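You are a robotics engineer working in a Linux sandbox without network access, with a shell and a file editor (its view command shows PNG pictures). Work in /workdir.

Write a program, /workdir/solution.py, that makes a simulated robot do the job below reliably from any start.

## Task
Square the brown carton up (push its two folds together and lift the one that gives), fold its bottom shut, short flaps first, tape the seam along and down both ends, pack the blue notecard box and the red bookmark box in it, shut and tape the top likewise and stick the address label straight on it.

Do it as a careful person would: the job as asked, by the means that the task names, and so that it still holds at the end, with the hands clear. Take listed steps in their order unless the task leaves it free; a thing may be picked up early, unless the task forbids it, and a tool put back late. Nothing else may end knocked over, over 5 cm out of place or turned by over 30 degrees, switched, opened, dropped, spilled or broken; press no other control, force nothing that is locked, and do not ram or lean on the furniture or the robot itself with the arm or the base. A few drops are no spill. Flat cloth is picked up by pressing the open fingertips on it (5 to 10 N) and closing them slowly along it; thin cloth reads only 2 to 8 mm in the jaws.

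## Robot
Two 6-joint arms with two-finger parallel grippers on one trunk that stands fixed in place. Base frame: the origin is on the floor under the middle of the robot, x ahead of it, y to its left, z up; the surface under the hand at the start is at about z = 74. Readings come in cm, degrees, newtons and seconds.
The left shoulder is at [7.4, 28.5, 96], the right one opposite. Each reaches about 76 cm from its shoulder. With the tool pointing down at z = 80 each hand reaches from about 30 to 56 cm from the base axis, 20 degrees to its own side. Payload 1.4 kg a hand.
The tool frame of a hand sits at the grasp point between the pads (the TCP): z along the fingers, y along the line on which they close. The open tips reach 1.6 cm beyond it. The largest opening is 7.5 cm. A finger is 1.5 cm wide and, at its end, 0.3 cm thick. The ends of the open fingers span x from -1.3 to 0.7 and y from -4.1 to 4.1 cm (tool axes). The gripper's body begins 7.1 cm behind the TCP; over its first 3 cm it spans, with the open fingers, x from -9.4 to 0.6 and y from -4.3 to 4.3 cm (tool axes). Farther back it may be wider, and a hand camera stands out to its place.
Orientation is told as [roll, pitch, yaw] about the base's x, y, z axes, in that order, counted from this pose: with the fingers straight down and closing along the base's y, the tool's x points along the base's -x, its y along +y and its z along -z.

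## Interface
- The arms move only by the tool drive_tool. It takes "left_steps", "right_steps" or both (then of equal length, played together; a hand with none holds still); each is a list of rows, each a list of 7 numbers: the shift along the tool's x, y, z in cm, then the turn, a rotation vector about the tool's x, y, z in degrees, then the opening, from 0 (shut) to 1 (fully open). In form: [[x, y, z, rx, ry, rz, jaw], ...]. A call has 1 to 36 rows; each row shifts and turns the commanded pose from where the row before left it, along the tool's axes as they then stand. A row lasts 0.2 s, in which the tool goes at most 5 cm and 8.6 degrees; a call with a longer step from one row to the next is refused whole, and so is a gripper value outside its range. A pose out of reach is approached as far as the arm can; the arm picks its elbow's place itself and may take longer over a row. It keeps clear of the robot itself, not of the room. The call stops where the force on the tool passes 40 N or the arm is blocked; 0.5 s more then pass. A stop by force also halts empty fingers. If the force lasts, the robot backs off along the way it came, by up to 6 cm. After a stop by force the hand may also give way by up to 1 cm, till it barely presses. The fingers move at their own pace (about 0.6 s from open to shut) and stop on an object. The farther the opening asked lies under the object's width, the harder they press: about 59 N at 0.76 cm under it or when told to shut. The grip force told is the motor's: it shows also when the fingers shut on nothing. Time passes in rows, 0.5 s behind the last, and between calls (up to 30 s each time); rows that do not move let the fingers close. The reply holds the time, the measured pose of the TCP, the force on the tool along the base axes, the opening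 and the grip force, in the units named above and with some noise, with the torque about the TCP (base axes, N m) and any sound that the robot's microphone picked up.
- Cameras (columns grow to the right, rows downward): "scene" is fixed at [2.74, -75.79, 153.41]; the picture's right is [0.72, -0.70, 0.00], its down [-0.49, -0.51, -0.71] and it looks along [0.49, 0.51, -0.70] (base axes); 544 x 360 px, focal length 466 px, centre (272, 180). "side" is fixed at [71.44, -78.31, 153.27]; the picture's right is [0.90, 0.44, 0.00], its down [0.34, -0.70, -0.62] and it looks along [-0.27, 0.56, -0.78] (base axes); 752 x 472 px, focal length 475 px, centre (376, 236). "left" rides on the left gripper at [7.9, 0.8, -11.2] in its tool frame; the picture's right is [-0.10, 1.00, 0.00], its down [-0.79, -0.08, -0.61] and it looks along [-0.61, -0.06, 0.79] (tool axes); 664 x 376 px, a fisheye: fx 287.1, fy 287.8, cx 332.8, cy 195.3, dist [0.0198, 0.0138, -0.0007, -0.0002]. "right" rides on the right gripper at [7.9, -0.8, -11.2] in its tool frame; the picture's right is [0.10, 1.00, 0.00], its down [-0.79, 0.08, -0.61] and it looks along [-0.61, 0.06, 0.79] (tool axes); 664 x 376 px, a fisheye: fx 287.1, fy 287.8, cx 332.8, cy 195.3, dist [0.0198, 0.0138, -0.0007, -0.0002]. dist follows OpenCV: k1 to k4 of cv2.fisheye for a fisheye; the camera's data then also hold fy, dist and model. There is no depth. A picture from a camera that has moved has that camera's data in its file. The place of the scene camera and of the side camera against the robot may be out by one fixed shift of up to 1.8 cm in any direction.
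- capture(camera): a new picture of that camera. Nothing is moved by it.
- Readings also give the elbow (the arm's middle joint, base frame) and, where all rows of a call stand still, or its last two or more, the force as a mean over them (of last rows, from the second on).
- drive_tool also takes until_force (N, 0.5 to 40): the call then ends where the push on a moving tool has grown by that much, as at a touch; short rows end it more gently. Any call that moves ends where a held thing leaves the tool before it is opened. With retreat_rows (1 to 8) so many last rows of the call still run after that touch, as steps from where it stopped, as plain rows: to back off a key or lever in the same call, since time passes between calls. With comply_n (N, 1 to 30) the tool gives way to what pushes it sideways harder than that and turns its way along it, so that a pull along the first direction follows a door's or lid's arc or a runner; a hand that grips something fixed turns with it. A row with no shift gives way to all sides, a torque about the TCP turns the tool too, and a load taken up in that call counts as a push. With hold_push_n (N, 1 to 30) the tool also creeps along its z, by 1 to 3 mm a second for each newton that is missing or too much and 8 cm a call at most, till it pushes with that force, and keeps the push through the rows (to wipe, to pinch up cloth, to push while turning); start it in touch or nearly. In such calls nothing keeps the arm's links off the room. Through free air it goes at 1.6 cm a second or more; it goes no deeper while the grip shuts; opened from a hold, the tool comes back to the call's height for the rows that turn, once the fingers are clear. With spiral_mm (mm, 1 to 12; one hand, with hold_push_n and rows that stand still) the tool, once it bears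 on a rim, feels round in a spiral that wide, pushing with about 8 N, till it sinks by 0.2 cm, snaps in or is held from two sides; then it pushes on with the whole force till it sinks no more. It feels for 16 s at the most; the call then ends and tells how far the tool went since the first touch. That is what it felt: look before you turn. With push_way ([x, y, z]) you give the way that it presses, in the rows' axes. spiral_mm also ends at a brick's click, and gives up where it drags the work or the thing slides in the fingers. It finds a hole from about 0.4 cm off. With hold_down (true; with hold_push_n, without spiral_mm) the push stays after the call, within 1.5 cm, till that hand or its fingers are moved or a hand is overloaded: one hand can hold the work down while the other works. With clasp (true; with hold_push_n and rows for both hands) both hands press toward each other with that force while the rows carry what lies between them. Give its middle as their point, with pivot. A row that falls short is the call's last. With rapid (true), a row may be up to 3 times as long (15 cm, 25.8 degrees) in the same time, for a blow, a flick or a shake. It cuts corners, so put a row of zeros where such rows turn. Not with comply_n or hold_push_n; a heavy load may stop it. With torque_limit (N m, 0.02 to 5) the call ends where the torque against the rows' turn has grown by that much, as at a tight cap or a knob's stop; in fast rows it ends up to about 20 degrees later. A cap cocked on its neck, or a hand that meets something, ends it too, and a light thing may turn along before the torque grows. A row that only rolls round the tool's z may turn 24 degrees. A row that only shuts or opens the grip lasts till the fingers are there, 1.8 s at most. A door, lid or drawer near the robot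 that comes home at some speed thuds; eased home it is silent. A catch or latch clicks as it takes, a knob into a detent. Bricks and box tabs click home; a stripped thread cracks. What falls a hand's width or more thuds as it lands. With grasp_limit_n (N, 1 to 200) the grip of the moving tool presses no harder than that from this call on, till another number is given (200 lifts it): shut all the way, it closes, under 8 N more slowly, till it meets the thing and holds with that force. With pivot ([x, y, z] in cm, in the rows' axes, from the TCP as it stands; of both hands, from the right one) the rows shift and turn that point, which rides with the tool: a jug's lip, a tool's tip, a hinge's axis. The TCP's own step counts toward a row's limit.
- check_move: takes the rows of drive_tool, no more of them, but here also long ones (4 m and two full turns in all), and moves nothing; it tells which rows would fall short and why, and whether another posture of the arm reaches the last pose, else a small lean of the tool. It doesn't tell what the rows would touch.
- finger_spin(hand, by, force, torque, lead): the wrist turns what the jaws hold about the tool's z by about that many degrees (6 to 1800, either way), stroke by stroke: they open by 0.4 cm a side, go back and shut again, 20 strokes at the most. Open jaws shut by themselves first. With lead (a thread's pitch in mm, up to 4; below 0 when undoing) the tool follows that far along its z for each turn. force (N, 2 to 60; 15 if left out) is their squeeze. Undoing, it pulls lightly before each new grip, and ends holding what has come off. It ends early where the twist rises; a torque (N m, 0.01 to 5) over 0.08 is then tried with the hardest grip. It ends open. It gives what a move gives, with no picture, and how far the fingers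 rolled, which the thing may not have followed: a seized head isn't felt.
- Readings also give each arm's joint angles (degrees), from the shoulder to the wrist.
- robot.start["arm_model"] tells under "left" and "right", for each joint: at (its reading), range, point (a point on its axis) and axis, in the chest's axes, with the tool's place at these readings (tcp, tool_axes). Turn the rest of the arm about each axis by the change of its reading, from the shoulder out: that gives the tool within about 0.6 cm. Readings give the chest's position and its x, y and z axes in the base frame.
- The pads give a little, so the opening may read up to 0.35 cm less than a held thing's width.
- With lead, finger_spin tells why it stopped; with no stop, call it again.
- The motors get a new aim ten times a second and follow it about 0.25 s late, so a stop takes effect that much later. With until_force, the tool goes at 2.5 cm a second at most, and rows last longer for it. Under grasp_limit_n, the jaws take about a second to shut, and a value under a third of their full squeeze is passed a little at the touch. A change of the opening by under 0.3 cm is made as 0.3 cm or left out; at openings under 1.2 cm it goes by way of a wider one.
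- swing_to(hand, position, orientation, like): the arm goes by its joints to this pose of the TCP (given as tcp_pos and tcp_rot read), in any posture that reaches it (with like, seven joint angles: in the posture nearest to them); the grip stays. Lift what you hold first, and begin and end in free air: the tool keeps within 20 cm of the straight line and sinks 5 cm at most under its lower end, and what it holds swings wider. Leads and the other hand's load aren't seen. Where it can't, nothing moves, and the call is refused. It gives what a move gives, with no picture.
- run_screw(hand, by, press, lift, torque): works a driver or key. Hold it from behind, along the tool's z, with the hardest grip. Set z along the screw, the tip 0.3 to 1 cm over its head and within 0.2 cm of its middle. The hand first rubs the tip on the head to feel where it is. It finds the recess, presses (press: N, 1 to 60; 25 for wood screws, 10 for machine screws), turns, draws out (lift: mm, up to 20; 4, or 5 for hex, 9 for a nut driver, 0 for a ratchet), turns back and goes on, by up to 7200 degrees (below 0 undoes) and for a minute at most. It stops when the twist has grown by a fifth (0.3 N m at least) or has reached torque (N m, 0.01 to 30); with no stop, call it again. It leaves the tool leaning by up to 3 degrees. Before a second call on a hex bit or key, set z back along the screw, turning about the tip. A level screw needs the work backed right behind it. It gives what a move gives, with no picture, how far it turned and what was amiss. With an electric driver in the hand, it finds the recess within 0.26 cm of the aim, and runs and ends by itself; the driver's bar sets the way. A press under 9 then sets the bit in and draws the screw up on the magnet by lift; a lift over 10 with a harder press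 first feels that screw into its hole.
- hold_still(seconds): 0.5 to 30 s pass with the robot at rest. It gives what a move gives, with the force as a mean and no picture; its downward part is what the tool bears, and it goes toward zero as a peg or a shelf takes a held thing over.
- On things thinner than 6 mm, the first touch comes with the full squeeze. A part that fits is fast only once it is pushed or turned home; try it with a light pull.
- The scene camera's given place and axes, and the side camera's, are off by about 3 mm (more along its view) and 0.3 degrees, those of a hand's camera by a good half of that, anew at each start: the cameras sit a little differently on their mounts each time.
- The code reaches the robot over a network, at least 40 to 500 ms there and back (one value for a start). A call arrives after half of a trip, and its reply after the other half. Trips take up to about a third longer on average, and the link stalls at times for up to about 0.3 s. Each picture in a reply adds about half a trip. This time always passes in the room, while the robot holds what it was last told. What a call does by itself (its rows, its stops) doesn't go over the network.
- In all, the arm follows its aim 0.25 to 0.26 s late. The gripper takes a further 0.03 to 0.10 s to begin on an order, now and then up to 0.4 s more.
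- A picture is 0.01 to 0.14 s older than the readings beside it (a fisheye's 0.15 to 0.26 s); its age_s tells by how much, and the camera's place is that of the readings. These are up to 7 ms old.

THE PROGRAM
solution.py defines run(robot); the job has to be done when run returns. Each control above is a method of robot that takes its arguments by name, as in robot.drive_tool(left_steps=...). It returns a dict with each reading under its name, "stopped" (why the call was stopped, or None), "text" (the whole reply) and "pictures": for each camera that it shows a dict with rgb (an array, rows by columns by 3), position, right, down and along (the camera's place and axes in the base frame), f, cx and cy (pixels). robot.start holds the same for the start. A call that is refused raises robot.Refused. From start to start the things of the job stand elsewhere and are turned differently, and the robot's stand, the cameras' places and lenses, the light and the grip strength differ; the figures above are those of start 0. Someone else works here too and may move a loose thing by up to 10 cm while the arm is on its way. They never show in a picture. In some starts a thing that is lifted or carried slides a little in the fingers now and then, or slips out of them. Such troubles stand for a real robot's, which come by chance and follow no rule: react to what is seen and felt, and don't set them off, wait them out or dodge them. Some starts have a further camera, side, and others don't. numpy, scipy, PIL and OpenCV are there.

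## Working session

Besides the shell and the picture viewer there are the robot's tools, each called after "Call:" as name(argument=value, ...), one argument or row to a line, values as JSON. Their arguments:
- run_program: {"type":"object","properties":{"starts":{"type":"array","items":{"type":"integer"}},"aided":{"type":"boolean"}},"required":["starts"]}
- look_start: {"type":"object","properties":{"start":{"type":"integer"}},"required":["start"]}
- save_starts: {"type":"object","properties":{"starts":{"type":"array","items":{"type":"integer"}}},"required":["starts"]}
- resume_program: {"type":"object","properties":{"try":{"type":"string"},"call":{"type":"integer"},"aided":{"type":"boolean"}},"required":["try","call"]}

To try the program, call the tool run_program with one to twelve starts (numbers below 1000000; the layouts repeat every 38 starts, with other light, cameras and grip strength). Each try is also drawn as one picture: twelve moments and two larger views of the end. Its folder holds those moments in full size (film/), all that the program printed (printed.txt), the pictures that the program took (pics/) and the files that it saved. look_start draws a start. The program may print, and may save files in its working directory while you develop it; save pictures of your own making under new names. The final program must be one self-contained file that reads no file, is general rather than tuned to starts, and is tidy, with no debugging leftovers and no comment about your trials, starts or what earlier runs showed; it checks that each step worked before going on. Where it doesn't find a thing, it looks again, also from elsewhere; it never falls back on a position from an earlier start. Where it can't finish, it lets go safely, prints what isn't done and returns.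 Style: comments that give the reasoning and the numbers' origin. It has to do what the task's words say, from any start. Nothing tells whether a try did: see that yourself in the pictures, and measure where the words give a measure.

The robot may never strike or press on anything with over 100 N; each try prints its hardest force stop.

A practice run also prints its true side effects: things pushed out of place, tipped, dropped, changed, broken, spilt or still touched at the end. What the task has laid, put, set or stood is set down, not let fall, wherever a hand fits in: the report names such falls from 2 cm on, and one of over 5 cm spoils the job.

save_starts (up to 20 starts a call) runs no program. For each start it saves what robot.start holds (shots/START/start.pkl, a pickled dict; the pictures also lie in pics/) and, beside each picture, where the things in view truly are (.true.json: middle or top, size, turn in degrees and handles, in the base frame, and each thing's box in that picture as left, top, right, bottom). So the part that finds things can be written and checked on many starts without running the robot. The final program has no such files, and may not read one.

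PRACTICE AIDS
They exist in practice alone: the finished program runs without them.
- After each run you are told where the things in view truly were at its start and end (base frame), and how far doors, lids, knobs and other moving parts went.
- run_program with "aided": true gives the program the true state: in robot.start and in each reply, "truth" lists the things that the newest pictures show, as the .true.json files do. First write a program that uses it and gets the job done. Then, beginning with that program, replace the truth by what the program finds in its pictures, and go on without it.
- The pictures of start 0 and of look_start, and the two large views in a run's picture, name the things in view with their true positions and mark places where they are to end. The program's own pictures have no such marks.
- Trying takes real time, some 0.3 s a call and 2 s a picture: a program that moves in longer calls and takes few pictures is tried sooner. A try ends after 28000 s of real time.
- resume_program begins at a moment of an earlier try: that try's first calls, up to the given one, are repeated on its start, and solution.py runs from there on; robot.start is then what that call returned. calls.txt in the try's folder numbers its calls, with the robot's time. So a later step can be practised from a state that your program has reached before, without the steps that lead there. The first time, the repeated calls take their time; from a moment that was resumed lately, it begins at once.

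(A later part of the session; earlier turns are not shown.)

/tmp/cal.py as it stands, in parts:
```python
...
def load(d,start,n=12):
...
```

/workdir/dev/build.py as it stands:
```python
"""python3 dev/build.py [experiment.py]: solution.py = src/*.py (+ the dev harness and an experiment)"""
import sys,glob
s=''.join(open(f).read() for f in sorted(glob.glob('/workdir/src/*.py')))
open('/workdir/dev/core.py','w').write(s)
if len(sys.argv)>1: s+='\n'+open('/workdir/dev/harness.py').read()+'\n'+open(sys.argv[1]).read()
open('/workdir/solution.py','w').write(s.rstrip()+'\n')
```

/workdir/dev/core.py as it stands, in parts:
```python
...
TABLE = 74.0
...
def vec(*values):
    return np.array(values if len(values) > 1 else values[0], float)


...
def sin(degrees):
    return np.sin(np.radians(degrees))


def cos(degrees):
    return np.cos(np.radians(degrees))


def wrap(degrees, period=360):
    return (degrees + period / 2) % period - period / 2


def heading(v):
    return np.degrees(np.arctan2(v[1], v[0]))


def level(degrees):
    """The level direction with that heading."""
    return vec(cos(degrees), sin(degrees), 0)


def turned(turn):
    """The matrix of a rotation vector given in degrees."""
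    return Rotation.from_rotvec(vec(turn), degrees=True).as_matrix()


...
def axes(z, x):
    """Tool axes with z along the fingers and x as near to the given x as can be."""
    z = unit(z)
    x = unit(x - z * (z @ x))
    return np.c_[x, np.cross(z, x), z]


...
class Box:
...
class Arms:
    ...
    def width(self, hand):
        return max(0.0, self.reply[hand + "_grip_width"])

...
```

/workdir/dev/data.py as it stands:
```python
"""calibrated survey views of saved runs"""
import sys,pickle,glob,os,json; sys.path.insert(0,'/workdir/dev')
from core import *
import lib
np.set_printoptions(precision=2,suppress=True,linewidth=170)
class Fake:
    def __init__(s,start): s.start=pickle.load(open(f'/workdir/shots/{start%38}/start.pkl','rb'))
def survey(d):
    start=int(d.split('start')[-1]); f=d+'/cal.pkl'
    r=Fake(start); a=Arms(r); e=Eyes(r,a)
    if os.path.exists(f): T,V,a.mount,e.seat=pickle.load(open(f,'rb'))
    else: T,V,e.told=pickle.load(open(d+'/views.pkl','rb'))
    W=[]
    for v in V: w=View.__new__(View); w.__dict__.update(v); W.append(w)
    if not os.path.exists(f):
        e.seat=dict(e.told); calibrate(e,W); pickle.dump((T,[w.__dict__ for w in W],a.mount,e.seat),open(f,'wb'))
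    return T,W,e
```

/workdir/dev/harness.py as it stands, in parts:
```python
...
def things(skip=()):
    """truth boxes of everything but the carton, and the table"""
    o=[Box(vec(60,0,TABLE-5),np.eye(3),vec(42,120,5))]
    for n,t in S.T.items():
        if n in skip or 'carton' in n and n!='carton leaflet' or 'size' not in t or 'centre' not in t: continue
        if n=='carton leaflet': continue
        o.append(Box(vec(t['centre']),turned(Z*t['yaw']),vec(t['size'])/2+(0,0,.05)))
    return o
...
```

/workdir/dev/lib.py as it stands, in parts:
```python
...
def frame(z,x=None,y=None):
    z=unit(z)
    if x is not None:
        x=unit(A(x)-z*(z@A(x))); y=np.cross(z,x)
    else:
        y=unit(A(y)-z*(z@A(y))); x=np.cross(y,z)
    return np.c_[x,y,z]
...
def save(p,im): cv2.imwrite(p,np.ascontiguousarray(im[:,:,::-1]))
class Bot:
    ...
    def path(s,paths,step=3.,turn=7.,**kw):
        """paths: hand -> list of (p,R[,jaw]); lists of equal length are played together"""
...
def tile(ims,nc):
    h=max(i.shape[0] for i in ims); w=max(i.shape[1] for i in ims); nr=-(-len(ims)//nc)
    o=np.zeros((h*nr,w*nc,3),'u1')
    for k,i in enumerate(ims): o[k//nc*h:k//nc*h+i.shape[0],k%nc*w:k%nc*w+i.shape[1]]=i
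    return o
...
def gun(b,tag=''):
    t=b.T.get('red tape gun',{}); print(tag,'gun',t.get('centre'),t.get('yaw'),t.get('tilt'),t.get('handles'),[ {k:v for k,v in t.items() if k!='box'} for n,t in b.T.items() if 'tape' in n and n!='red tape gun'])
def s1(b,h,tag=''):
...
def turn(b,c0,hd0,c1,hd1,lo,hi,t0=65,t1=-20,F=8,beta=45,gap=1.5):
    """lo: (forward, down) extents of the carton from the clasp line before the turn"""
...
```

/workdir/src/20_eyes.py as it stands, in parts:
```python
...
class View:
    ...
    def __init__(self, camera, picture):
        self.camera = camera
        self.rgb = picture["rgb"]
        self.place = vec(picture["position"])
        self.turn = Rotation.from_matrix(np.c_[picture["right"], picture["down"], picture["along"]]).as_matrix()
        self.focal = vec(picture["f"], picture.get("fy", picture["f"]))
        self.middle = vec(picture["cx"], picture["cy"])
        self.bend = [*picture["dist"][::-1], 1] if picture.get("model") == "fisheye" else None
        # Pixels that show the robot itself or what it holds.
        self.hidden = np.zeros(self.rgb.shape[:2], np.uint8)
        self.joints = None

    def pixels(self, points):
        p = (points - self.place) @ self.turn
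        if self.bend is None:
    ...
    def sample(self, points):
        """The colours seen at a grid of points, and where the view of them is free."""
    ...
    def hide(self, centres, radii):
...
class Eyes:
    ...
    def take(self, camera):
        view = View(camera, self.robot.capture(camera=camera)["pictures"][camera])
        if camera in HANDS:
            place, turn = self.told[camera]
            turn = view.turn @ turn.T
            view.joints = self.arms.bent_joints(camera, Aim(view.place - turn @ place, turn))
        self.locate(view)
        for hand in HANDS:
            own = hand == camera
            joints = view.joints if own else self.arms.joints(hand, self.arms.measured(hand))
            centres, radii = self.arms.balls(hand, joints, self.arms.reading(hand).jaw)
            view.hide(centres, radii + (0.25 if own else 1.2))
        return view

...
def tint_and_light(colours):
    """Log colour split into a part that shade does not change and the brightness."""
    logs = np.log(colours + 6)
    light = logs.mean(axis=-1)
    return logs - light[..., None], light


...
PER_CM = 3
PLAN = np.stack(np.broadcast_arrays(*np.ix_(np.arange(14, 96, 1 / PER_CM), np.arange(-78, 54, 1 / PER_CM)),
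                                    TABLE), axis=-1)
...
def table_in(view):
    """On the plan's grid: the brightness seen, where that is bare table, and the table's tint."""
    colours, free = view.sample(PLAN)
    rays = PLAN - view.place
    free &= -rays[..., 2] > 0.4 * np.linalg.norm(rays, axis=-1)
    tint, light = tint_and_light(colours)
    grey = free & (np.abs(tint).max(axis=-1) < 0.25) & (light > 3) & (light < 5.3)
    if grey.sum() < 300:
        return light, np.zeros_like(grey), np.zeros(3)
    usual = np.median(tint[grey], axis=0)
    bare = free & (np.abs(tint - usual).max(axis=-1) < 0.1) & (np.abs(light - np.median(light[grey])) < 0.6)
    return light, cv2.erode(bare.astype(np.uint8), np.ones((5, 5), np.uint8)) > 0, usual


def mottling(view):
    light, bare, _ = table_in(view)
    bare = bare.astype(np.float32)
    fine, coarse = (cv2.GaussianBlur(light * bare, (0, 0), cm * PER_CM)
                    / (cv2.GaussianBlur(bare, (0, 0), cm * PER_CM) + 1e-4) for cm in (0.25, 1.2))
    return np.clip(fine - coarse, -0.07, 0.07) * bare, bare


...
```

View /workdir/v/a.png

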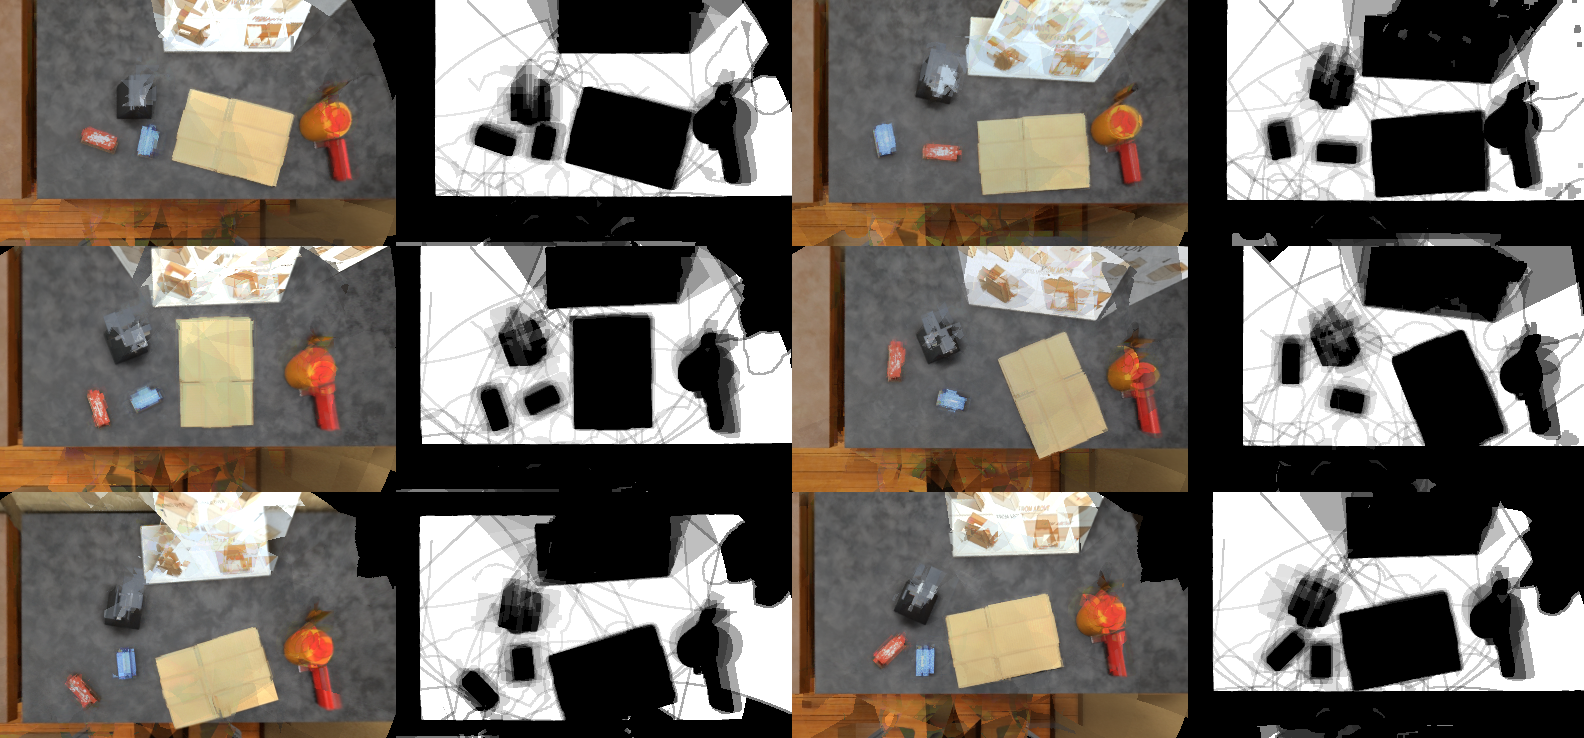

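```bash
cd /workdir && cat > src/30_shapes.py <<'E'

# ---------------------------------------------------------------- shapes in pictures

def above(value, edge, soft=0.04):
    return np.clip((value - edge) / (2 * soft) + 0.5, 0, 1)


def colour_classes(colours, view):
    """How well each pixel fits each material, from 0 to 1.

    The table is neutral grey, so its colour in the same picture takes out the lamp and the camera.
    The edges lie midway between the materials' log colour ratios.
    """
    tint, light = tint_and_light(colours)
    tint, light = tint - view.table_tint, light - view.table_light
    redder, yellower = tint[..., 0] - tint[..., 1], tint[..., 1] - tint[..., 2]
    red = above(redder, 0.25, 0.08) * above(0.55 * redder, yellower)
    card = above(yellower, 0.15) * above(0.62, yellower) * above(yellower, 0.9 * redder)
    roll = above(yellower, 0.45, 0.1)
    blue = above(-redder - yellower, 0.2, 0.06)
    white = above(light, 0.45, 0.1) * above(0.14, np.abs(yellower)) * above(0.3, np.abs(redder))
    return {"card": card, "gun": np.maximum(red, roll), "white": white,
            "blue": np.maximum(blue, 0.75 * white), "red": np.maximum(red, 0.75 * white)}


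class Sight:
    """What one picture says about a thing: a cut-out around it, each pixel for it or against it."""

    def __init__(self, view, centre, radius, material, others=()):
        ray = centre - view.place
        far = np.linalg.norm(ray)
        slope = min(1.4, radius / np.sqrt(max(far ** 2 - radius ** 2, 1)))
        self.place, self.turn = view.place, axes(ray, view.turn[:, 0] + 1e-3)
        self.focal = min(1.3 * view.focal[0], 130 / slope)
        self.half = int(self.focal * slope)
        steps = np.arange(-self.half, self.half + 1) / self.focal
        self.rays = np.stack(np.broadcast_arrays(steps, steps[:, None], 1), axis=-1) @ self.turn.T
        self.colours, free = view.sample(self.place + self.rays)
        for other in others:
            free &= self.cover(other.parts()) == 0
        self.votes = ((2 * colour_classes(self.colours, view)[material] - 1) * free).astype(np.float32)
        # A pixel's area at the thing, with the sharper picture counting for more.
        self.weight = far / self.focal

    def cover(self, parts):
        mask = np.zeros(self.rays.shape[:2], np.uint8)
        p = (np.concatenate(parts) - self.place) @ self.turn
        pixels = (16 * (self.half + self.focal * p[:, :2] / np.maximum(p[:, 2:], 1))).astype(np.int32)
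        first = 0
        for part in parts:
            cv2.fillConvexPoly(mask, cv2.convexHull(pixels[first:first + len(part)]), 1, cv2.LINE_8, 4)
            first += len(part)
        return mask

    def score(self, parts):
        return self.weight * float(np.vdot(self.votes, self.cover(parts)))


def agreement(sights, parts):
    """From -1 to 1, how far the pixels inside the outline show the thing, and the share seen at all."""
    masks = [sight.cover(parts) for sight in sights]
    seen = sum(s.weight * np.abs(s.votes[m > 0]).sum() for s, m in zip(sights, masks))
    whole = sum(s.weight * m.sum() for s, m in zip(sights, masks))
    return sum(sight.score(parts) for sight in sights) / (seen + 1), seen / (whole + 1)


def best_fit(sights, shape, spread):
    """The changes to a shape, expected to be about as large as spread, that suit the pictures best.

    An evolution strategy: try a cloud of changes, then move and reshape the cloud towards the best.
    """
    random, size = np.random.default_rng(0), len(spread)
    middle, cloud = np.zeros(size), np.eye(size)
    for _ in range(14 + 2 * size):
        tries = random.multivariate_normal(middle, cloud, 16 + 4 * size)
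        scores = []
        for one in tries:
            parts = shape(one * spread).parts()
            scores.append(sum(sight.score(parts) for sight in sights) - 0.5 * one @ one)
        best = tries[np.argsort(scores)[-4 - size:]] - middle
        middle, cloud = middle + best.mean(axis=0), 0.4 * cloud + 0.6 * best.T @ best / len(best)
    return shape(middle * spread)


def block(x, y, z):
    """The corners of a block between those limits."""
    return vec([(a, b, c) for a in x for b in y for c in z])


def drum(x, y, z, radius):
    return vec([(x + radius * cos(a), y + radius * sin(a), c) for a in range(0, 360, 20) for c in z])


@dataclass
class Thing:
    """A rigid thing: its outline as convex parts, and the box around it, in its own frame."""
    name: str
    material: str
    size: np.ndarray
    outline: list
    place: np.ndarray = field(default_factory=lambda: np.zeros(3))
    turn: np.ndarray = field(default_factory=lambda: np.eye(3))

    def parts(self):
        return [self.place + part @ self.turn.T for part in self.outline]

    def box(self):
        return Box(self.place, self.turn, self.size / 2)

    def slid(self, change):
        return replace(self, place=self.place + (*change[:2], 0), turn=turned(Z * change[2]) @ self.turn)

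    @property
    def yaw(self):
        return heading(self.turn[:, 0])


def brick(name, material, size, height=None):
    size = vec(size)
    return Thing(name, material, size, [block(*np.outer(size, (-0.5, 0.5)))],
                 Z * (TABLE + (height or size[2] / 2)))


def plan_votes(views, material, height):
    """On a 1 cm grid at that height: how far the pictures agree that the material is there."""
    grid = PLAN[::PER_CM, ::PER_CM] * (1, 1, 0) + Z * height
    total, count = np.zeros(grid.shape[:2]), np.zeros(grid.shape[:2])
    for view in views:
        colours, free = view.sample(grid)
        rays = grid - view.place
        weight = free * np.maximum(-rays[..., 2] / np.linalg.norm(rays, axis=-1) - 0.3, 0)
        total += weight * (2 * colour_classes(colours, view)[material] - 1)
        count += weight
    return grid, (total / (count + 0.05)).astype(np.float32)


def search_plan(views, thing, others=()):
    """The place and turn, to about 1 cm and 5 degrees, at which the thing's plan fits best."""
    grid, votes = plan_votes(views, thing.material, thing.place[2])
    for other in others:
        for part in other.parts():
            corners = np.round(part[:, 1::-1] - grid[0, 0, 1::-1]).astype(np.int32)
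            cv2.fillConvexPoly(votes, cv2.convexHull(corners), -0.5)
    half = int(max(np.linalg.norm(part[:, :2] - thing.place[:2], axis=1).max() for part in thing.parts())) + 3
    best = (-np.inf, None)
    for yaw in range(0, 360, 6):
        inside = np.zeros((2 * half + 1,) * 2, np.uint8)
        for part in thing.slid((0, 0, yaw)).parts():
            corners = np.round(part[:, 1::-1] - thing.place[1::-1] + half).astype(np.int32)
            cv2.fillConvexPoly(inside, cv2.convexHull(corners), 1)
        # The rim around it must not be of the same colour, or any larger patch would do.
        rim = cv2.dilate(inside, np.ones((5, 5), np.uint8)) - inside
        fit = cv2.filter2D(votes, -1, inside / inside.sum() - 0.5 * rim / rim.sum(),
                           borderType=cv2.BORDER_CONSTANT)
        at = np.unravel_index(fit.argmax(), fit.shape)
        if fit[at] > best[0]:
            best = (fit[at], thing.slid((*(grid[at] - thing.place)[:2], yaw)))
    return best[1]


# ---------------------------------------------------------------- the things of the job

# Sizes are those of the things themselves. The carton: between the middles of its walls.
LENGTH, WIDTH, HEIGHT, CARD = 21.0, 14.4, 9.6, 0.35
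# Per wall (two short, two long): its flaps' creases from mid-height, their length and width.
CREASE, FLAP, FLAP_WIDTH = vec(4.4, 4.4, 4.8, 4.8), vec(7.2, 7.2, 7.4, 7.4), vec(13.4, 13.4, 20.4, 20.4)


@dataclass
class Carton:
    """The axes run along the long walls, across them, and through the tube to its upper end.

    Walls and flaps are counted: short at +x, short at -x, long at +y, long at -y.
    A flap is at 0 degrees in line with its wall and at 90 when shut.
    """
    place: np.ndarray
    turn: np.ndarray
    corner: float = 90.0
    upper: np.ndarray = field(default_factory=lambda: np.zeros(4))
    lower: np.ndarray = field(default_factory=lambda: np.zeros(4))
    name = "carton"
    material = "card"

    def walls(self):
        """Each wall's middle, the direction along it and its inward normal."""
        d, n, _ = self.turn.T
        short, out = n * sin(self.corner) - d * cos(self.corner), d * sin(self.corner) + n * cos(self.corner)
        middles = self.place + vec(d * LENGTH, -d * LENGTH, short * WIDTH, -short * WIDTH) / 2
        return middles, vec(short, short, d, d), vec(-out, out, -n, n)

    def parts(self):
        middles, along, inward = self.walls()
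        u = self.turn[:, 2]
        plates = [(middles, along * vec(WIDTH, WIDTH, LENGTH, LENGTH)[:, None], CREASE[:, None] * 2 * u, inward)]
        for end, angles in ((u, self.upper[:, None]), (-u, self.lower[:, None])):
            reach = (end * cos(angles) + inward * sin(angles)) * FLAP[:, None]
            plates.append((middles + CREASE[:, None] * end + reach / 2, along * FLAP_WIDTH[:, None], reach,
                           inward * cos(angles) - end * sin(angles)))
        signs = block((-0.5, 0.5), (-0.5, 0.5), (-CARD / 2, CARD / 2))
        return [part for centres, *edges in plates for part in centres[:, None] + signs @ np.stack(edges, axis=1)]

    def slid(self, change):
        return replace(self, place=self.place + (*change[:2], 0), turn=turned(Z * change[2]) @ self.turn)

    @property
    def yaw(self):
        return heading(self.turn[:, 0])


def lying_carton(place, yaw, corner):
    """The tube on one of its long walls."""
    d = level(yaw)
    return Carton(vec(*place[:2], TABLE + CARD / 2 + WIDTH / 2 * sin(corner)), np.c_[d, Z, np.cross(d, Z)], corner)


# Two layers of card with a little air between them.
FLAT = 3.5
GOODS = (brick("blue notecard box", "blue", (5.4, 9.6, 3.2)), brick("red bookmark box", "red", (4.6, 12, 2.6)))
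LABEL = brick("label", "white", (6.4, 9.6, 0.02), height=7.5)
GUN = Thing("tape gun", "gun", vec(30.7, 12.5, 5.8),
            [drum(4.3, 0.9, (-2.4, 2.4), 5.35), block((-15.3, -3), (-3.3, -0.1), (-1.1, 1.1))], Z * (TABLE + 2.9))
E
python3 - <<'E'
s=open('/workdir/src/20_eyes.py').read()
s=s.replace("""        self.joints = None

""","""        self.joints = None
        self.table_tint, self.table_light = np.zeros(3), 4.6

""",1)
s=s.replace("""            view.hide(centres, radii + (0.25 if own else 1.2))
        return view""","""            view.hide(centres, radii + (0.35 if own else 1.2))
        table_in(view)
        return view""")
s=s.replace('''"""On the plan's grid: the brightness seen, where that is bare table, and the table's tint."""''','''"""On the plan's grid: the brightness seen and where that is bare table. Notes the table's colour."""''')
s=s.replace("""        return light, np.zeros_like(grey), np.zeros(3)
    usual = np.median(tint[grey], axis=0)
    bare = free & (np.abs(tint - usual).max(axis=-1) < 0.1) & (np.abs(light - np.median(light[grey])) < 0.6)
    return light, cv2.erode(bare.astype(np.uint8), np.ones((5, 5), np.uint8)) > 0, usual""","""        return light, np.zeros_like(grey)
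    view.table_tint, view.table_light = np.median(tint[grey], axis=0), np.median(light[grey])
    bare = free & (np.abs(tint - view.table_tint).max(axis=-1) < 0.1) & (np.abs(light - view.table_light) < 0.6)
    return light, cv2.erode(bare.astype(np.uint8), np.ones((5, 5), np.uint8)) > 0""")
s=s.replace("light, bare, _ = table_in(view)","light, bare = table_in(view)")
open('/workdir/src/20_eyes.py','w').write(s)
s=open('/workdir/dev/data.py').read()
s=s.replace("    return T,W,e","    for w in W: table_in(w)\n    return T,W,e")
s+='''
def overlay(sights,thing,k=1):
    o=[]
    for s in sights:
        im=np.clip(s.colours,0,255).astype('u1'); vt=np.stack([np.clip(-s.votes,0,1)*160,np.clip(s.votes,0,1)*200,(s.votes==0)*120],-1).astype('u1')
        cs,_=cv2.findContours(s.cover(thing.parts()),cv2.RETR_LIST,cv2.CHAIN_APPROX_NONE)
        cv2.drawContours(im,cs,-1,(0,255,255),1); cv2.drawContours(vt,cs,-1,(255,255,255),1)
        o+=[cv2.resize(x,(int(220*k),)*2) for x in(im,vt)]
    return o
'''
open('/workdir/dev/data.py','w').write(s)
E
python3 dev/build.py; cat > /tmp/v1.py <<'E'
import sys,time; sys.path.insert(0,'/workdir/dev')
from data import *
def sights(V,thing,r,others,n=5):
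    S=[Sight(v,thing.place,r,thing.material,others) for v in V if (thing.place-v.place)@v.turn[:,2]>0]
    S.sort(key=lambda s:-s.weight*np.abs(s.votes[s.cover(thing.parts())>0]).sum()); return S[:n]
ims=[]
for d in sorted(glob.glob('runs/054_*')):
    T,V,e=survey(d); known=[]; print(d)
    for proto,r,n in((GUN,20,'red tape gun'),(GOODS[0],9,'blue notecard box'),(GOODS[1],9,'red bookmark box'),(LABEL,9,'address label'),(lying_carton((0,0),0,FLAT),25,'brown carton')):
        t0=time.time(); c=search_plan(V,proto,known); S=sights(V,c,r,known); t1=time.time()
        f=best_fit(S,c.slid,vec(1,1,5)); t=T[n]; tc=vec(t['centre']); ty=t['yaw']
        extra=''
        if 'carton' in n:
            g=best_fit(S,c.slid((0,0,180)).slid,vec(1,1,5)); sc=[sum(s.score(x.parts()) for s in S) for x in(f,g)]; extra=vec(sc); f=(f,g)[np.argmax(sc)]
            tc=tc+7.2*level(ty); ty+=180
        print(f'  {n:18}',(f.place-tc)[:2],'yaw %.1f'%wrap(f.yaw-ty,360 if 'gun' in n or 'carton' in n else 180),vec(agreement(S,f.parts())),'t %.1f %.1f'%(t1-t0,time.time()-t1),extra)
        known.append(f)
        if d[-2:]in('18',): ims+=overlay(S[:3],f)
lib.save('v/a.png',lib.tile(ims,6))
E
python3 /tmp/v1.py
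```

```text
runs/054_start10
  red tape gun       [ 0.53 -0.16] yaw 0.6 [0.94 0.97] t 0.2 0.1 
  blue notecard box  [0.96 0.11] yaw 0.6 [0.84 0.88] t 0.2 0.1 
  red bookmark box   [1.01 0.14] yaw -0.1 [0.73 0.79] t 0.1 0.1 
  address label      [0.89 0.07] yaw -0.2 [0.99 0.88] t 0.2 0.1 
  brown carton       [ 0.86 -0.04] yaw -0.1 [0.99 0.97] t 0.3 0.5 [15654.29 15428.25]
runs/054_start14
  red tape gun       [-0.93  0.09] yaw 0.1 [0.94 0.95] t 0.2 0.1 
  blue notecard box  [-0.43  0.32] yaw -0.6 [0.78 0.9 ] t 0.1 0.1 
  red bookmark box   [-0.41  0.28] yaw -0.4 [0.84 0.78] t 0.2 0.1 
  address label      [-0.49  0.23] yaw 0.6 [0.99 0.77] t 0.2 0.1 
  brown carton       [-0.58  0.24] yaw -0.5 [0.99 0.92] t 0.3 0.5 [14802.82 14414.64]
runs/054_start18
  red tape gun       [-0.09 -0.32] yaw 0.2 [0.93 0.96] t 0.2 0.1 
  blue notecard box  [ 0.44 -0.15] yaw -0.2 [0.81 0.87] t 0.2 0.1 
  red bookmark box   [ 0.44 -0.19] yaw -0.6 [0.76 0.8 ] t 0.2 0.1 
  address label      [ 0.23 -0.14] yaw 0.6 [1.   0.79] t 0.2 0.1 
  brown carton       [ 0.37 -0.16] yaw 0.4 [0.99 0.95] t 0.3 0.5 [15465.51 15927.97]
runs/054_start20
  red tape gun       [-0.68 -0.29] yaw 0.6 [0.94 0.94] t 0.2 0.1 
  blue notecard box  [-0.24 -0.11] yaw 0.7 [0.84 0.89] t 0.2 0.1 
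  red bookmark box   [-0.29 -0.25] yaw -0.9 [0.71 0.8 ] t 0.1 0.1 
  address label      [-0.3 -0.1] yaw -0.5 [0.96 0.9 ] t 0.2 0.1 
  brown carton       [-0.38 -0.25] yaw -0.3 [0.99 0.87] t 0.3 0.5 [13824.18 13509.72]
runs/054_start37
  red tape gun       [-0.01 -0.05] yaw 0.4 [0.91 0.76] t 0.2 0.1 
  blue notecard box  [0.28 0.05] yaw 0.5 [0.85 0.86] t 0.2 0.1 
  red bookmark box   [0.07 0.18] yaw -1.1 [0.56 0.69] t 0.2 0.1 
  address label      [0.15 0.19] yaw -0.1 [1.   0.95] t 0.2 0.1 
  brown carton       [0.36 0.02] yaw 0.5 [0.99 0.77] t 0.3 0.5 [12094.48 11963.74]
runs/054_start5
  red tape gun       [-0.38 -0.17] yaw 0.5 [0.93 0.88] t 0.2 0.1 
  blue notecard box  [ 0.05 -0.31] yaw -0.5 [0.82 0.88] t 0.2 0.1 
  red bookmark box   [ 0.03 -0.14] yaw -0.6 [0.79 0.82] t 0.2 0.1 
  address label      [-0.04 -0.17] yaw 0.1 [0.99 0.86] t 0.2 0.1 
  brown carton       [-0.06 -0.11] yaw -0.1 [0.98 0.9 ] t 0.3 0.5 [13680.38 13402.  ]
```

View /workdir/v/a.png

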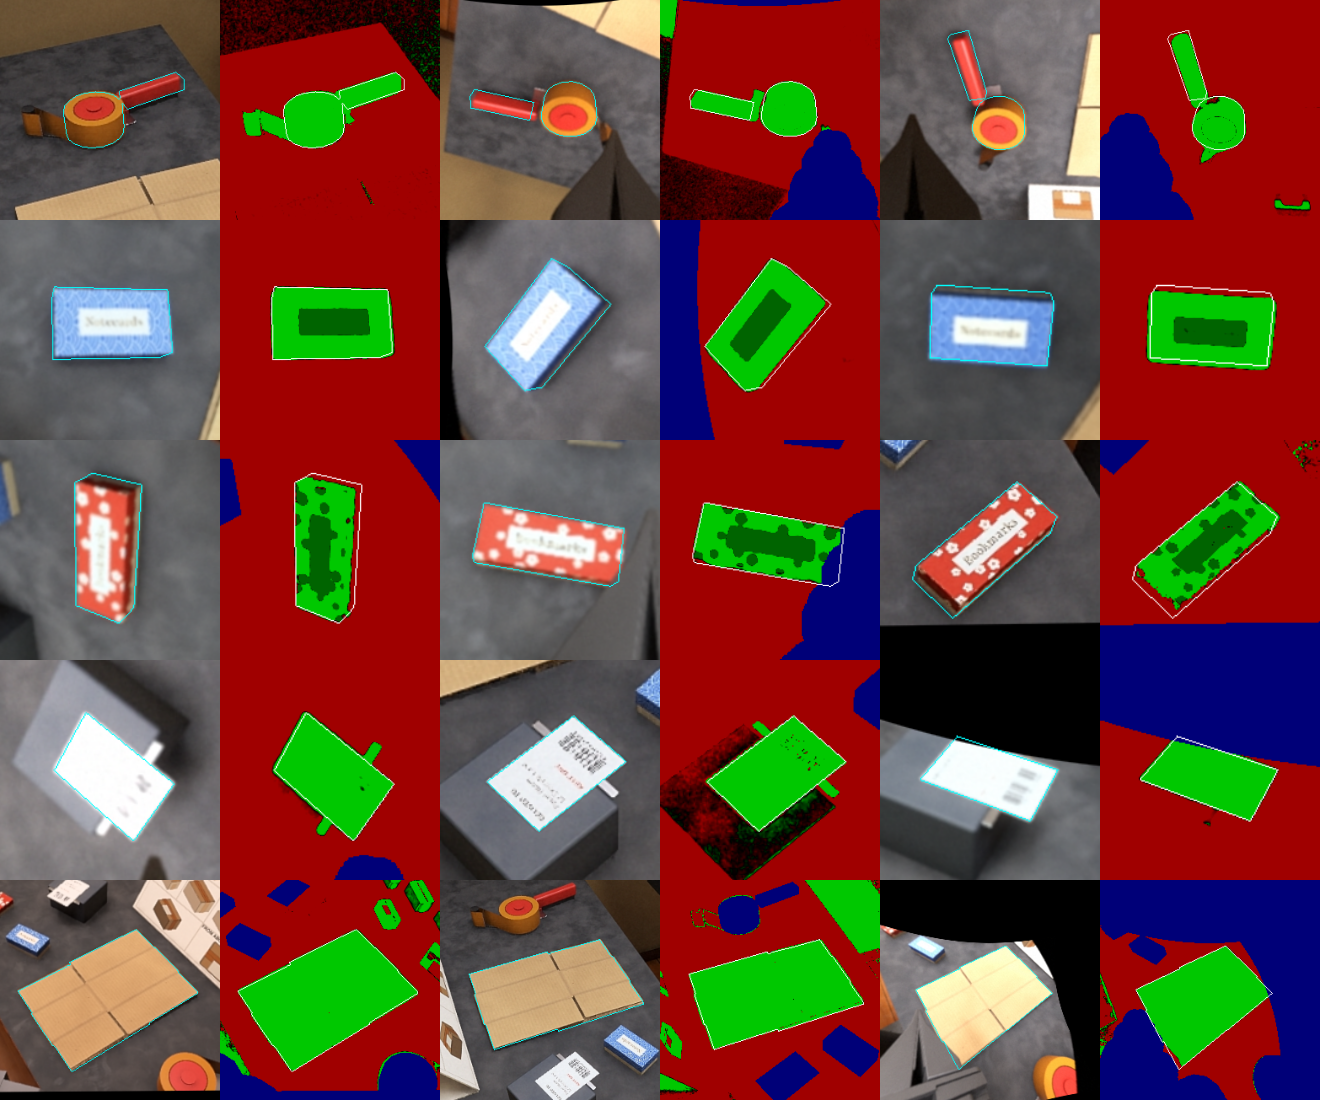

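```bash
cd /workdir
cat > /tmp/v2.py <<'E'
import sys,time; sys.path.insert(0,'/workdir/dev')
from data import *
exec(open('/tmp/v1.py').read().split('ims=[]')[0].split('from data import *')[1])
A=[]
for d in sorted(glob.glob('runs/054_*')):
    T,V,e=survey(d); c=search_plan(V,LABEL); f=best_fit(sights(V,c,9,[]),c.slid,vec(1,1,5)); off=(f.place-T['address label']['centre'])*(1,1,0)
    g=replace(GUN,place=vec(T['red tape gun']['centre'])+off,turn=turned(Z*10)); S=sights(V,g,20,[],8)
    def shape(x):
        t=replace(g,outline=[drum(4.3+x[0],.9+x[1],(-2.4+x[2],2.4+x[3]),5.35+x[4]),block((-15.3+x[5],-3),(-3.3+x[6],-.1+x[7]),(-1.1-x[8],1.1+x[8]))]); t.x=x; return t
    r=best_fit(S,shape,np.full(9,.3)); print(r.x); A.append(r.x)
print(np.median(A,0))
im=np.full((560,900,3),255,'u1'); px=lambda p:np.c_[(45-p[:,1])*7,(95-p[:,0])*7].astype('i4')
for s in range(38):
    T={t['name']:t for f in glob.glob(f'shots/{s}/pics/*.true.json') for t in json.load(open(f))['things']}
    for n,col in(('label feeder',(0,0,0)),('address label',(0,180,0)),('blue notecard box',(0,0,255)),('red bookmark box',(255,0,0)),('red tape gun',(255,140,0)),('carton leaflet',(160,160,160))):
        if n in T: t=T[n]; cv2.polylines(im,[cv2.convexHull(px(Box(vec(t['centre']),turned(Z*t['yaw']),vec(t['size'])/2).corners()))],True,col)
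for x in range(20,100,10): cv2.putText(im,str(x),(0,(95-x)*7),0,.4,(0,0,0)); cv2.line(im,(0,(95-x)*7),(900,(95-x)*7),(230,230,200))
for y in range(-80,50,10): cv2.putText(im,str(y),((45-y)*7,555),0,.4,(0,0,0)); cv2.line(im,((45-y)*7,0),((45-y)*7,560),(230,230,200))
lib.save('v/a.png',im)
E
python3 /tmp/v2.py; cat /tmp/s1.py | head -60
```

```text
[-0.58 -0.02  0.09  0.3  -0.03  0.03  0.55 -0.71  0.77]
[-0.61 -0.07  0.05  0.07  0.07 -0.02  0.6  -0.53  0.71]
[-0.45 -0.14  0.02  0.06  0.07  0.16  0.42 -0.52  0.65]
[-0.66 -0.08  0.09  0.07  0.09 -0.07  0.42 -0.52  0.59]
[-0.35 -0.2   0.04  0.08  0.06  0.3   0.34 -0.69  0.62]
[-0.56  0.14  0.07  0.19 -0.02  0.12  0.65 -0.41  0.65]
[-0.57 -0.07  0.06  0.07  0.06  0.08  0.49 -0.53  0.65]
import sys; sys.path.insert(0,'/workdir/dev')
from core import *
import lib
GUNB=vec([(x,3.45,0,1.8) for x in(-28,-25,-22,-19)]+[(-10+3*cos(k),6.05+3*sin(k),z,2.4) for k in range(0,360,60) for z in(-.8,.8)]+[(-1,1,z,2.2) for z in(-1,1)]+[(-4,1.5,0,2.5),(-16,2.5,0,2.5)])
def gunq(c,hd,top,path,a=15):
    GP,GR=lib.grip(1,a,20); d=level(hd); q=[]
    for s,z,l in path:
        G=lib.gunR(d,l); P=vec(*c,top)+d*s+Z*z; q.append(joints_for('right',P+G@GP,G@GR))
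    q=vec(q); balls=np.r_[hand_balls(.3),np.c_[(GUNB[:,:3]-GP)@GR,GUNB[:,3]]]
    C,r=Posture('right',q).balls(balls)
    return q,C,r
FIRST=[(-15,-4.5,-30),(-11.8,-4.5,-30),(-11,1.1,-10),(-5,1.1,0)]
LAST=[(8,1.1,40),(12.5,1,48),(12,-5.5,48),(13,-5,25),(16,3,25)]
OR=[(t,k,r) for t in range(-135,61,15) for k in(15,30,45,60) for r in(-90,-45,0,45,90)]
ORM=[pointing(*o) for o in OR]
def hold(c,hd,top,pts,C,r):
    d=level(hd); n=np.cross(d,Z); best=(-99,)
    C=C.reshape(-1,3); r=np.tile(r,len(C)//len(r))
    for s,m in pts:
        p=vec(*c,top)+d*s+n*m
        q=vec([joints_for('left',p-R@TIP,R) for R in ORM]); sl=slack(q); ok=np.where(sl>10)[0]
        if not len(ok): continue
        L,lr=Posture('left',q[ok]).balls(hand_balls(0))
        gap=(np.linalg.norm(L[:,:,None]-C,axis=-1)-lr[:,None]-r).min(axis=(1,2))
        gap=np.minimum(gap,(CHEST.distance(L[:,2:])-lr[2:]).min(axis=1))
        i=gap.argmax()
        if gap[i]>best[0]: best=(round(gap[i],1),(s,m),OR[ok[i]],int(sl[ok[i]]))
    return best
if __name__=='__main__':
  for hd in(105,120,135,150):
    for c in[(x,y) for x in(38,44,50) for y in(-22,-14,-6)]:
        o=[]
        for top in(91.2,84.4):
            q,C,r=gunq(c,hd,top,FIRST+LAST); sl=slack(q).min(); ch=(CHEST.distance(C[:,2:])-r[2:]).min(); tb=(C[...,2]-r).min()-74
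            o.append(f'sl{sl:.0f} ch{ch:.0f} tb{tb:.0f}')
            if sl>5: o.append(str(hold(c,hd,top,[(s,m) for s in(-8,-2,4) for m in(-5.5,5.5)],C[4:],r)).replace('np.float64',''))
        print(hd,c,*o)
```

View /workdir/v/a.png

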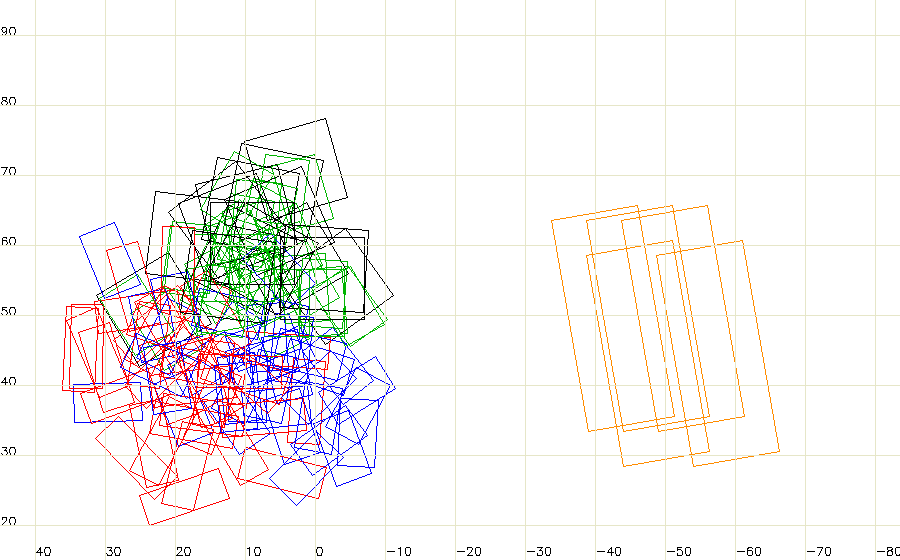

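```bash
cd /workdir && python3 - <<'E'
s=open('/workdir/src/30_shapes.py').read()
s=s.replace("[drum(4.3, 0.9, (-2.4, 2.4), 5.35), block((-15.3, -3), (-3.3, -0.1), (-1.1, 1.1))]","[drum(3.75, 0.85, (-2.35, 2.45), 5.4), block((-15.25, -3), (-2.8, -0.6), (-1.75, 1.75))]")
open('/workdir/src/30_shapes.py','w').write(s)
E
for r in 021 025 032 037 041; do d=$(ls -d runs/${r}_* | head -1); echo "=== $r"; awk '/^def run\(/{f=1} f' $d/solution.py | cut -c1-230; done
```

```text
=== 021
def run(robot):
    b=resume(robot,19,jaw=(0,.13)); cart(b); sh(b)
    c=A(b.T['brown carton']['centre']); c[2]=0; yaw=b.T['brown carton']['yaw']; v=rot(Z,yaw)@X
    H2=c+v*10.5+Z*74.35
    arc=lambda t,r=14.4: H2+r*(v*np.cos(np.radians(t))+Z*np.sin(np.radians(t)))
    def step(t,tilt,F):
        R=tool(yaw+160,tilt,90)
        b.path({'right':[loaded(b,'right',tip(arc(t,14.2)-v*.3,R),R,-Z*F-v*1)]},step=0.8,turn=3); sh(b,str(t)); cart(b)
    step(90,45,5)
    p,R=b.cmd['left']; b.path({'left':[(p-v*3+Z*3,R),(p-v*8+Z*16,R)]})
    for t,ti,F in((100,40,5),(110,35,5),(120,30,4),(130,30,3),(140,30,3)): step(t,ti,F)
    b.cap('side')
    for t,ti,F in((130,30,1),(120,30,0),(110,30,0),(100,30,0)): step(t,ti,F)
    p,R=b.cmd['right']; b.go('right',p+Z*5,step=1); cart(b)
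    b.cap('side')
=== 025
def run(robot):
    b=resume(robot,21,jaw=(0,.13)); cart(b)
    c=A(b.T['brown carton']['centre']); hd=b.T['brown carton']['yaw']+180; d=rot(Z,hd)@X
    p,R=b.cmd['right']; b.go('right',p-d*14+Z*3)
    turn(b,A(c[0],c[1],81.4)-d*.7,hd,(40,-12,86.2),90,(12.2,7.4),0,68,-15)
    b.cap('side'); b.cap('scene'); cart(b)
=== 032
def run(robot):
    a=begin(robot,25,(0,0)); h='left'; st('',h)
    W=things()+[tube()]
    a.travel('right',Aim(vec(36,-38,100),pointing(0,20)),W)
    c0=vec(45.75,-1.6,81.6); hd0=98; c1=vec(43,-14,86.2); hd1=100
    p=pinch(h,c0,hd0,0,55,20); o=lib.cart_axes(hd0,0)[1]
    pre=replace(p.shifted(o*5.5+Z*1.5),jaw=.5)
    print(a.clearance(h,a.joints(h,pre),W,.5),a.clearance(h,a.joints(h,pre),[],.5),a.clearance(h,a.joints(h,p),[],.5))
    a.travel(h,pre,W); st('pre',h); a.move(left=p); st('at',h); a.grip(h,0); st('shut',h); cap('side')
    for k in np.linspace(0,1,7)[1:]:
        th=k*90; c=c0+(c1-c0)*k; c[2]=75.5+12.2*sin(th)+7.4*cos(th)
        a.move(left=pinch(h,c,hd0+(hd1-hd0)*k,th,55,20+k*68),turn=5); st(f'{k:.1f}',h)
    cap('side')
    a.move(left=pinch(h,c1-Z*.3,hd1,90,55,88),step=1); st('down',h)
    a.grip(h,.5); a.move(left=a.aim[h].backed(6)); st('free',h); cap('side')
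=== 037
def run(robot):
    a=begin(robot,36); st('')
    c,d,n,u=tframe(); n=np.cross(d,Z); sg={'left':-1,'right':1}
    H={h:hinge(h+' bottom flap') for h in HANDS}; L=a.aim['left']
    def on(h,phi,lean,jaw,r=5.5,side=0,F=0):
        i=d*sg[h]
        R=turned(np.cross(Z,i)*lean)@pointing(heading(d)-90,40); e=i*cos(lean)-Z*sin(lean)
        A=tips_at(H[h]+r*(i*sin(phi)+Z*cos(phi))+side*e,R,jaw,F*(i*cos(phi)-Z*sin(phi))); A.contact=TIP-side*e@R
        return A
    a.move(right=on('right',0,0,.4,side=1.3)); st('open')
    F=2
    for phi in(5,10,20,30,45,60,75,90,80,70,60,50,40,30,60,90,105,120,135,145,125,110,90,70):
        up=len(sys.argv)>=0 and (not 'prev' in dir() or phi>prev); prev=phi
        for k in range(3 if up else 1):
            if not up: F=0
            R=on('right',phi,np.interp(phi,[0,100],[0,-20]),np.interp(phi,[0,30],[.4,.6]),side=np.interp(phi,[0,30],[1.3,2.05]),F=F)
            a.move(step=1.,right=R,left=replace(L,force=-level(heading(d))*(R.force@d)))
            lag=phi-ang('right bottom flap')
            if lag<4 or F>11: break
            F+=min(2,lag*.15)
        st(f'{phi} F={F:.1f} {f1(push("right"))}',hands='right')
        if phi in(135,): cap('right','side')
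    cap('right','side')
=== 041
def run(robot):
    a=begin(robot,40); st(''); S.T.setdefault('red tape gun',{'centre':[54.5,-47.6,76.9],'yaw':10,'size':[31,13,5.8]})
    c,d,n,u=tframe(); n=np.cross(d,Z); I={'left':n,'right':-n}; H={'right':hinge('back bottom flap'),'left':hinge('front bottom flap')}
    def lo(h,phi,F,jaw=.35,r=6,s0=0):
        s=1 if h=='right' else -1
        return fold(H[h]-d*s*s0,I[h],pointing(heading(d*s)-(25 if s>0 else 0),50),phi,jaw,F,r)
    for pl,pr,F,j,s0 in((50,65,7,.35,1),(55,80,6,0,2),(70,90,6,0,3),(90,90,5,0,3)):
        a.move(step=1,left=lo('left',pl,F,s0=s0),right=lo('right',pr,F,j,5,s0)); st(f'L{pl} {f1(push("left"))} {f1(push("right"))}',())
    mid=(H['left']+H['right'])/2+Z*.3
    def hold(F,s=3): return tips_at(mid+d*s,pointing(heading(-d),50),.35,-Z*F)
    a.move(step=1,left=hold(10),right=lo('right',90,0,0,5,3)); st('hold')
    a.move(right=a.aim['right'].backed(6))
    for F in(10,7,5,3,10): a.move(step=1,left=hold(F)); st(f'F{F} {f1(push("left"))}','left')
    cap('side','scene'); h='right'
    t=S.T['red tape gun']; G=turned(Z*t['yaw']); P=vec(*t['centre'][:2],76.7)+G@vec(14.3,-5.15,0)
    W=things()+[Box(c-Z*3.5,turned(Z*heading(d)),vec(11,7.6,9))]
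    gp,gR=lib.grip(0,20,20.5); g=Aim(P+G@gp,G@gR,.7)
    a.travel(h,g.shifted(Z*10),W); a.move(right=g); a.grip(h,0); g.jaw=0; a.load[h]=gunload(gp,gR); a.move(right=g.shifted(Z*4),step=1)
    G2=turned(Z*55); p2=vec(38,-55,76.7); g=Aim(p2,G2@gR,0)
    a.move(right=[g.shifted(Z*4)]); a.move(right=g,step=1); a.load[h]=Load(); a.grip(h,.7); a.move(right=a.aim[h].shifted(Z*10))
    g=Aim(p2+G2@(GP-gp),G2@GR,.7); W=things(['red tape gun'])+W[-1:]+[on_table(p2+level(55)*6,55,(31,13,6))]
    a.travel(h,g.shifted(Z*10),W); a.move(right=g); a.grip(h,0); g.jaw=0; a.load[h]=gunload(GP,GR); a.move(right=g.shifted(Z*8),step=1); cap('side','scene'); glog(); st()
    for hd in(95,):
      for s,z,l in((-11.6,-5,-5),(-11.6,1.1,0),(0,1.1,30),(11.6,1.1,55),(11.6,-5,55),(11.6,-5,20)):
        q=a.joints(h,gaim(mid+d*s+Z*z,lib.gunR(d,l))); print(s,z,l,q.round(),round(slack(q)),a.clearance(h,q,[]).round(1))
```

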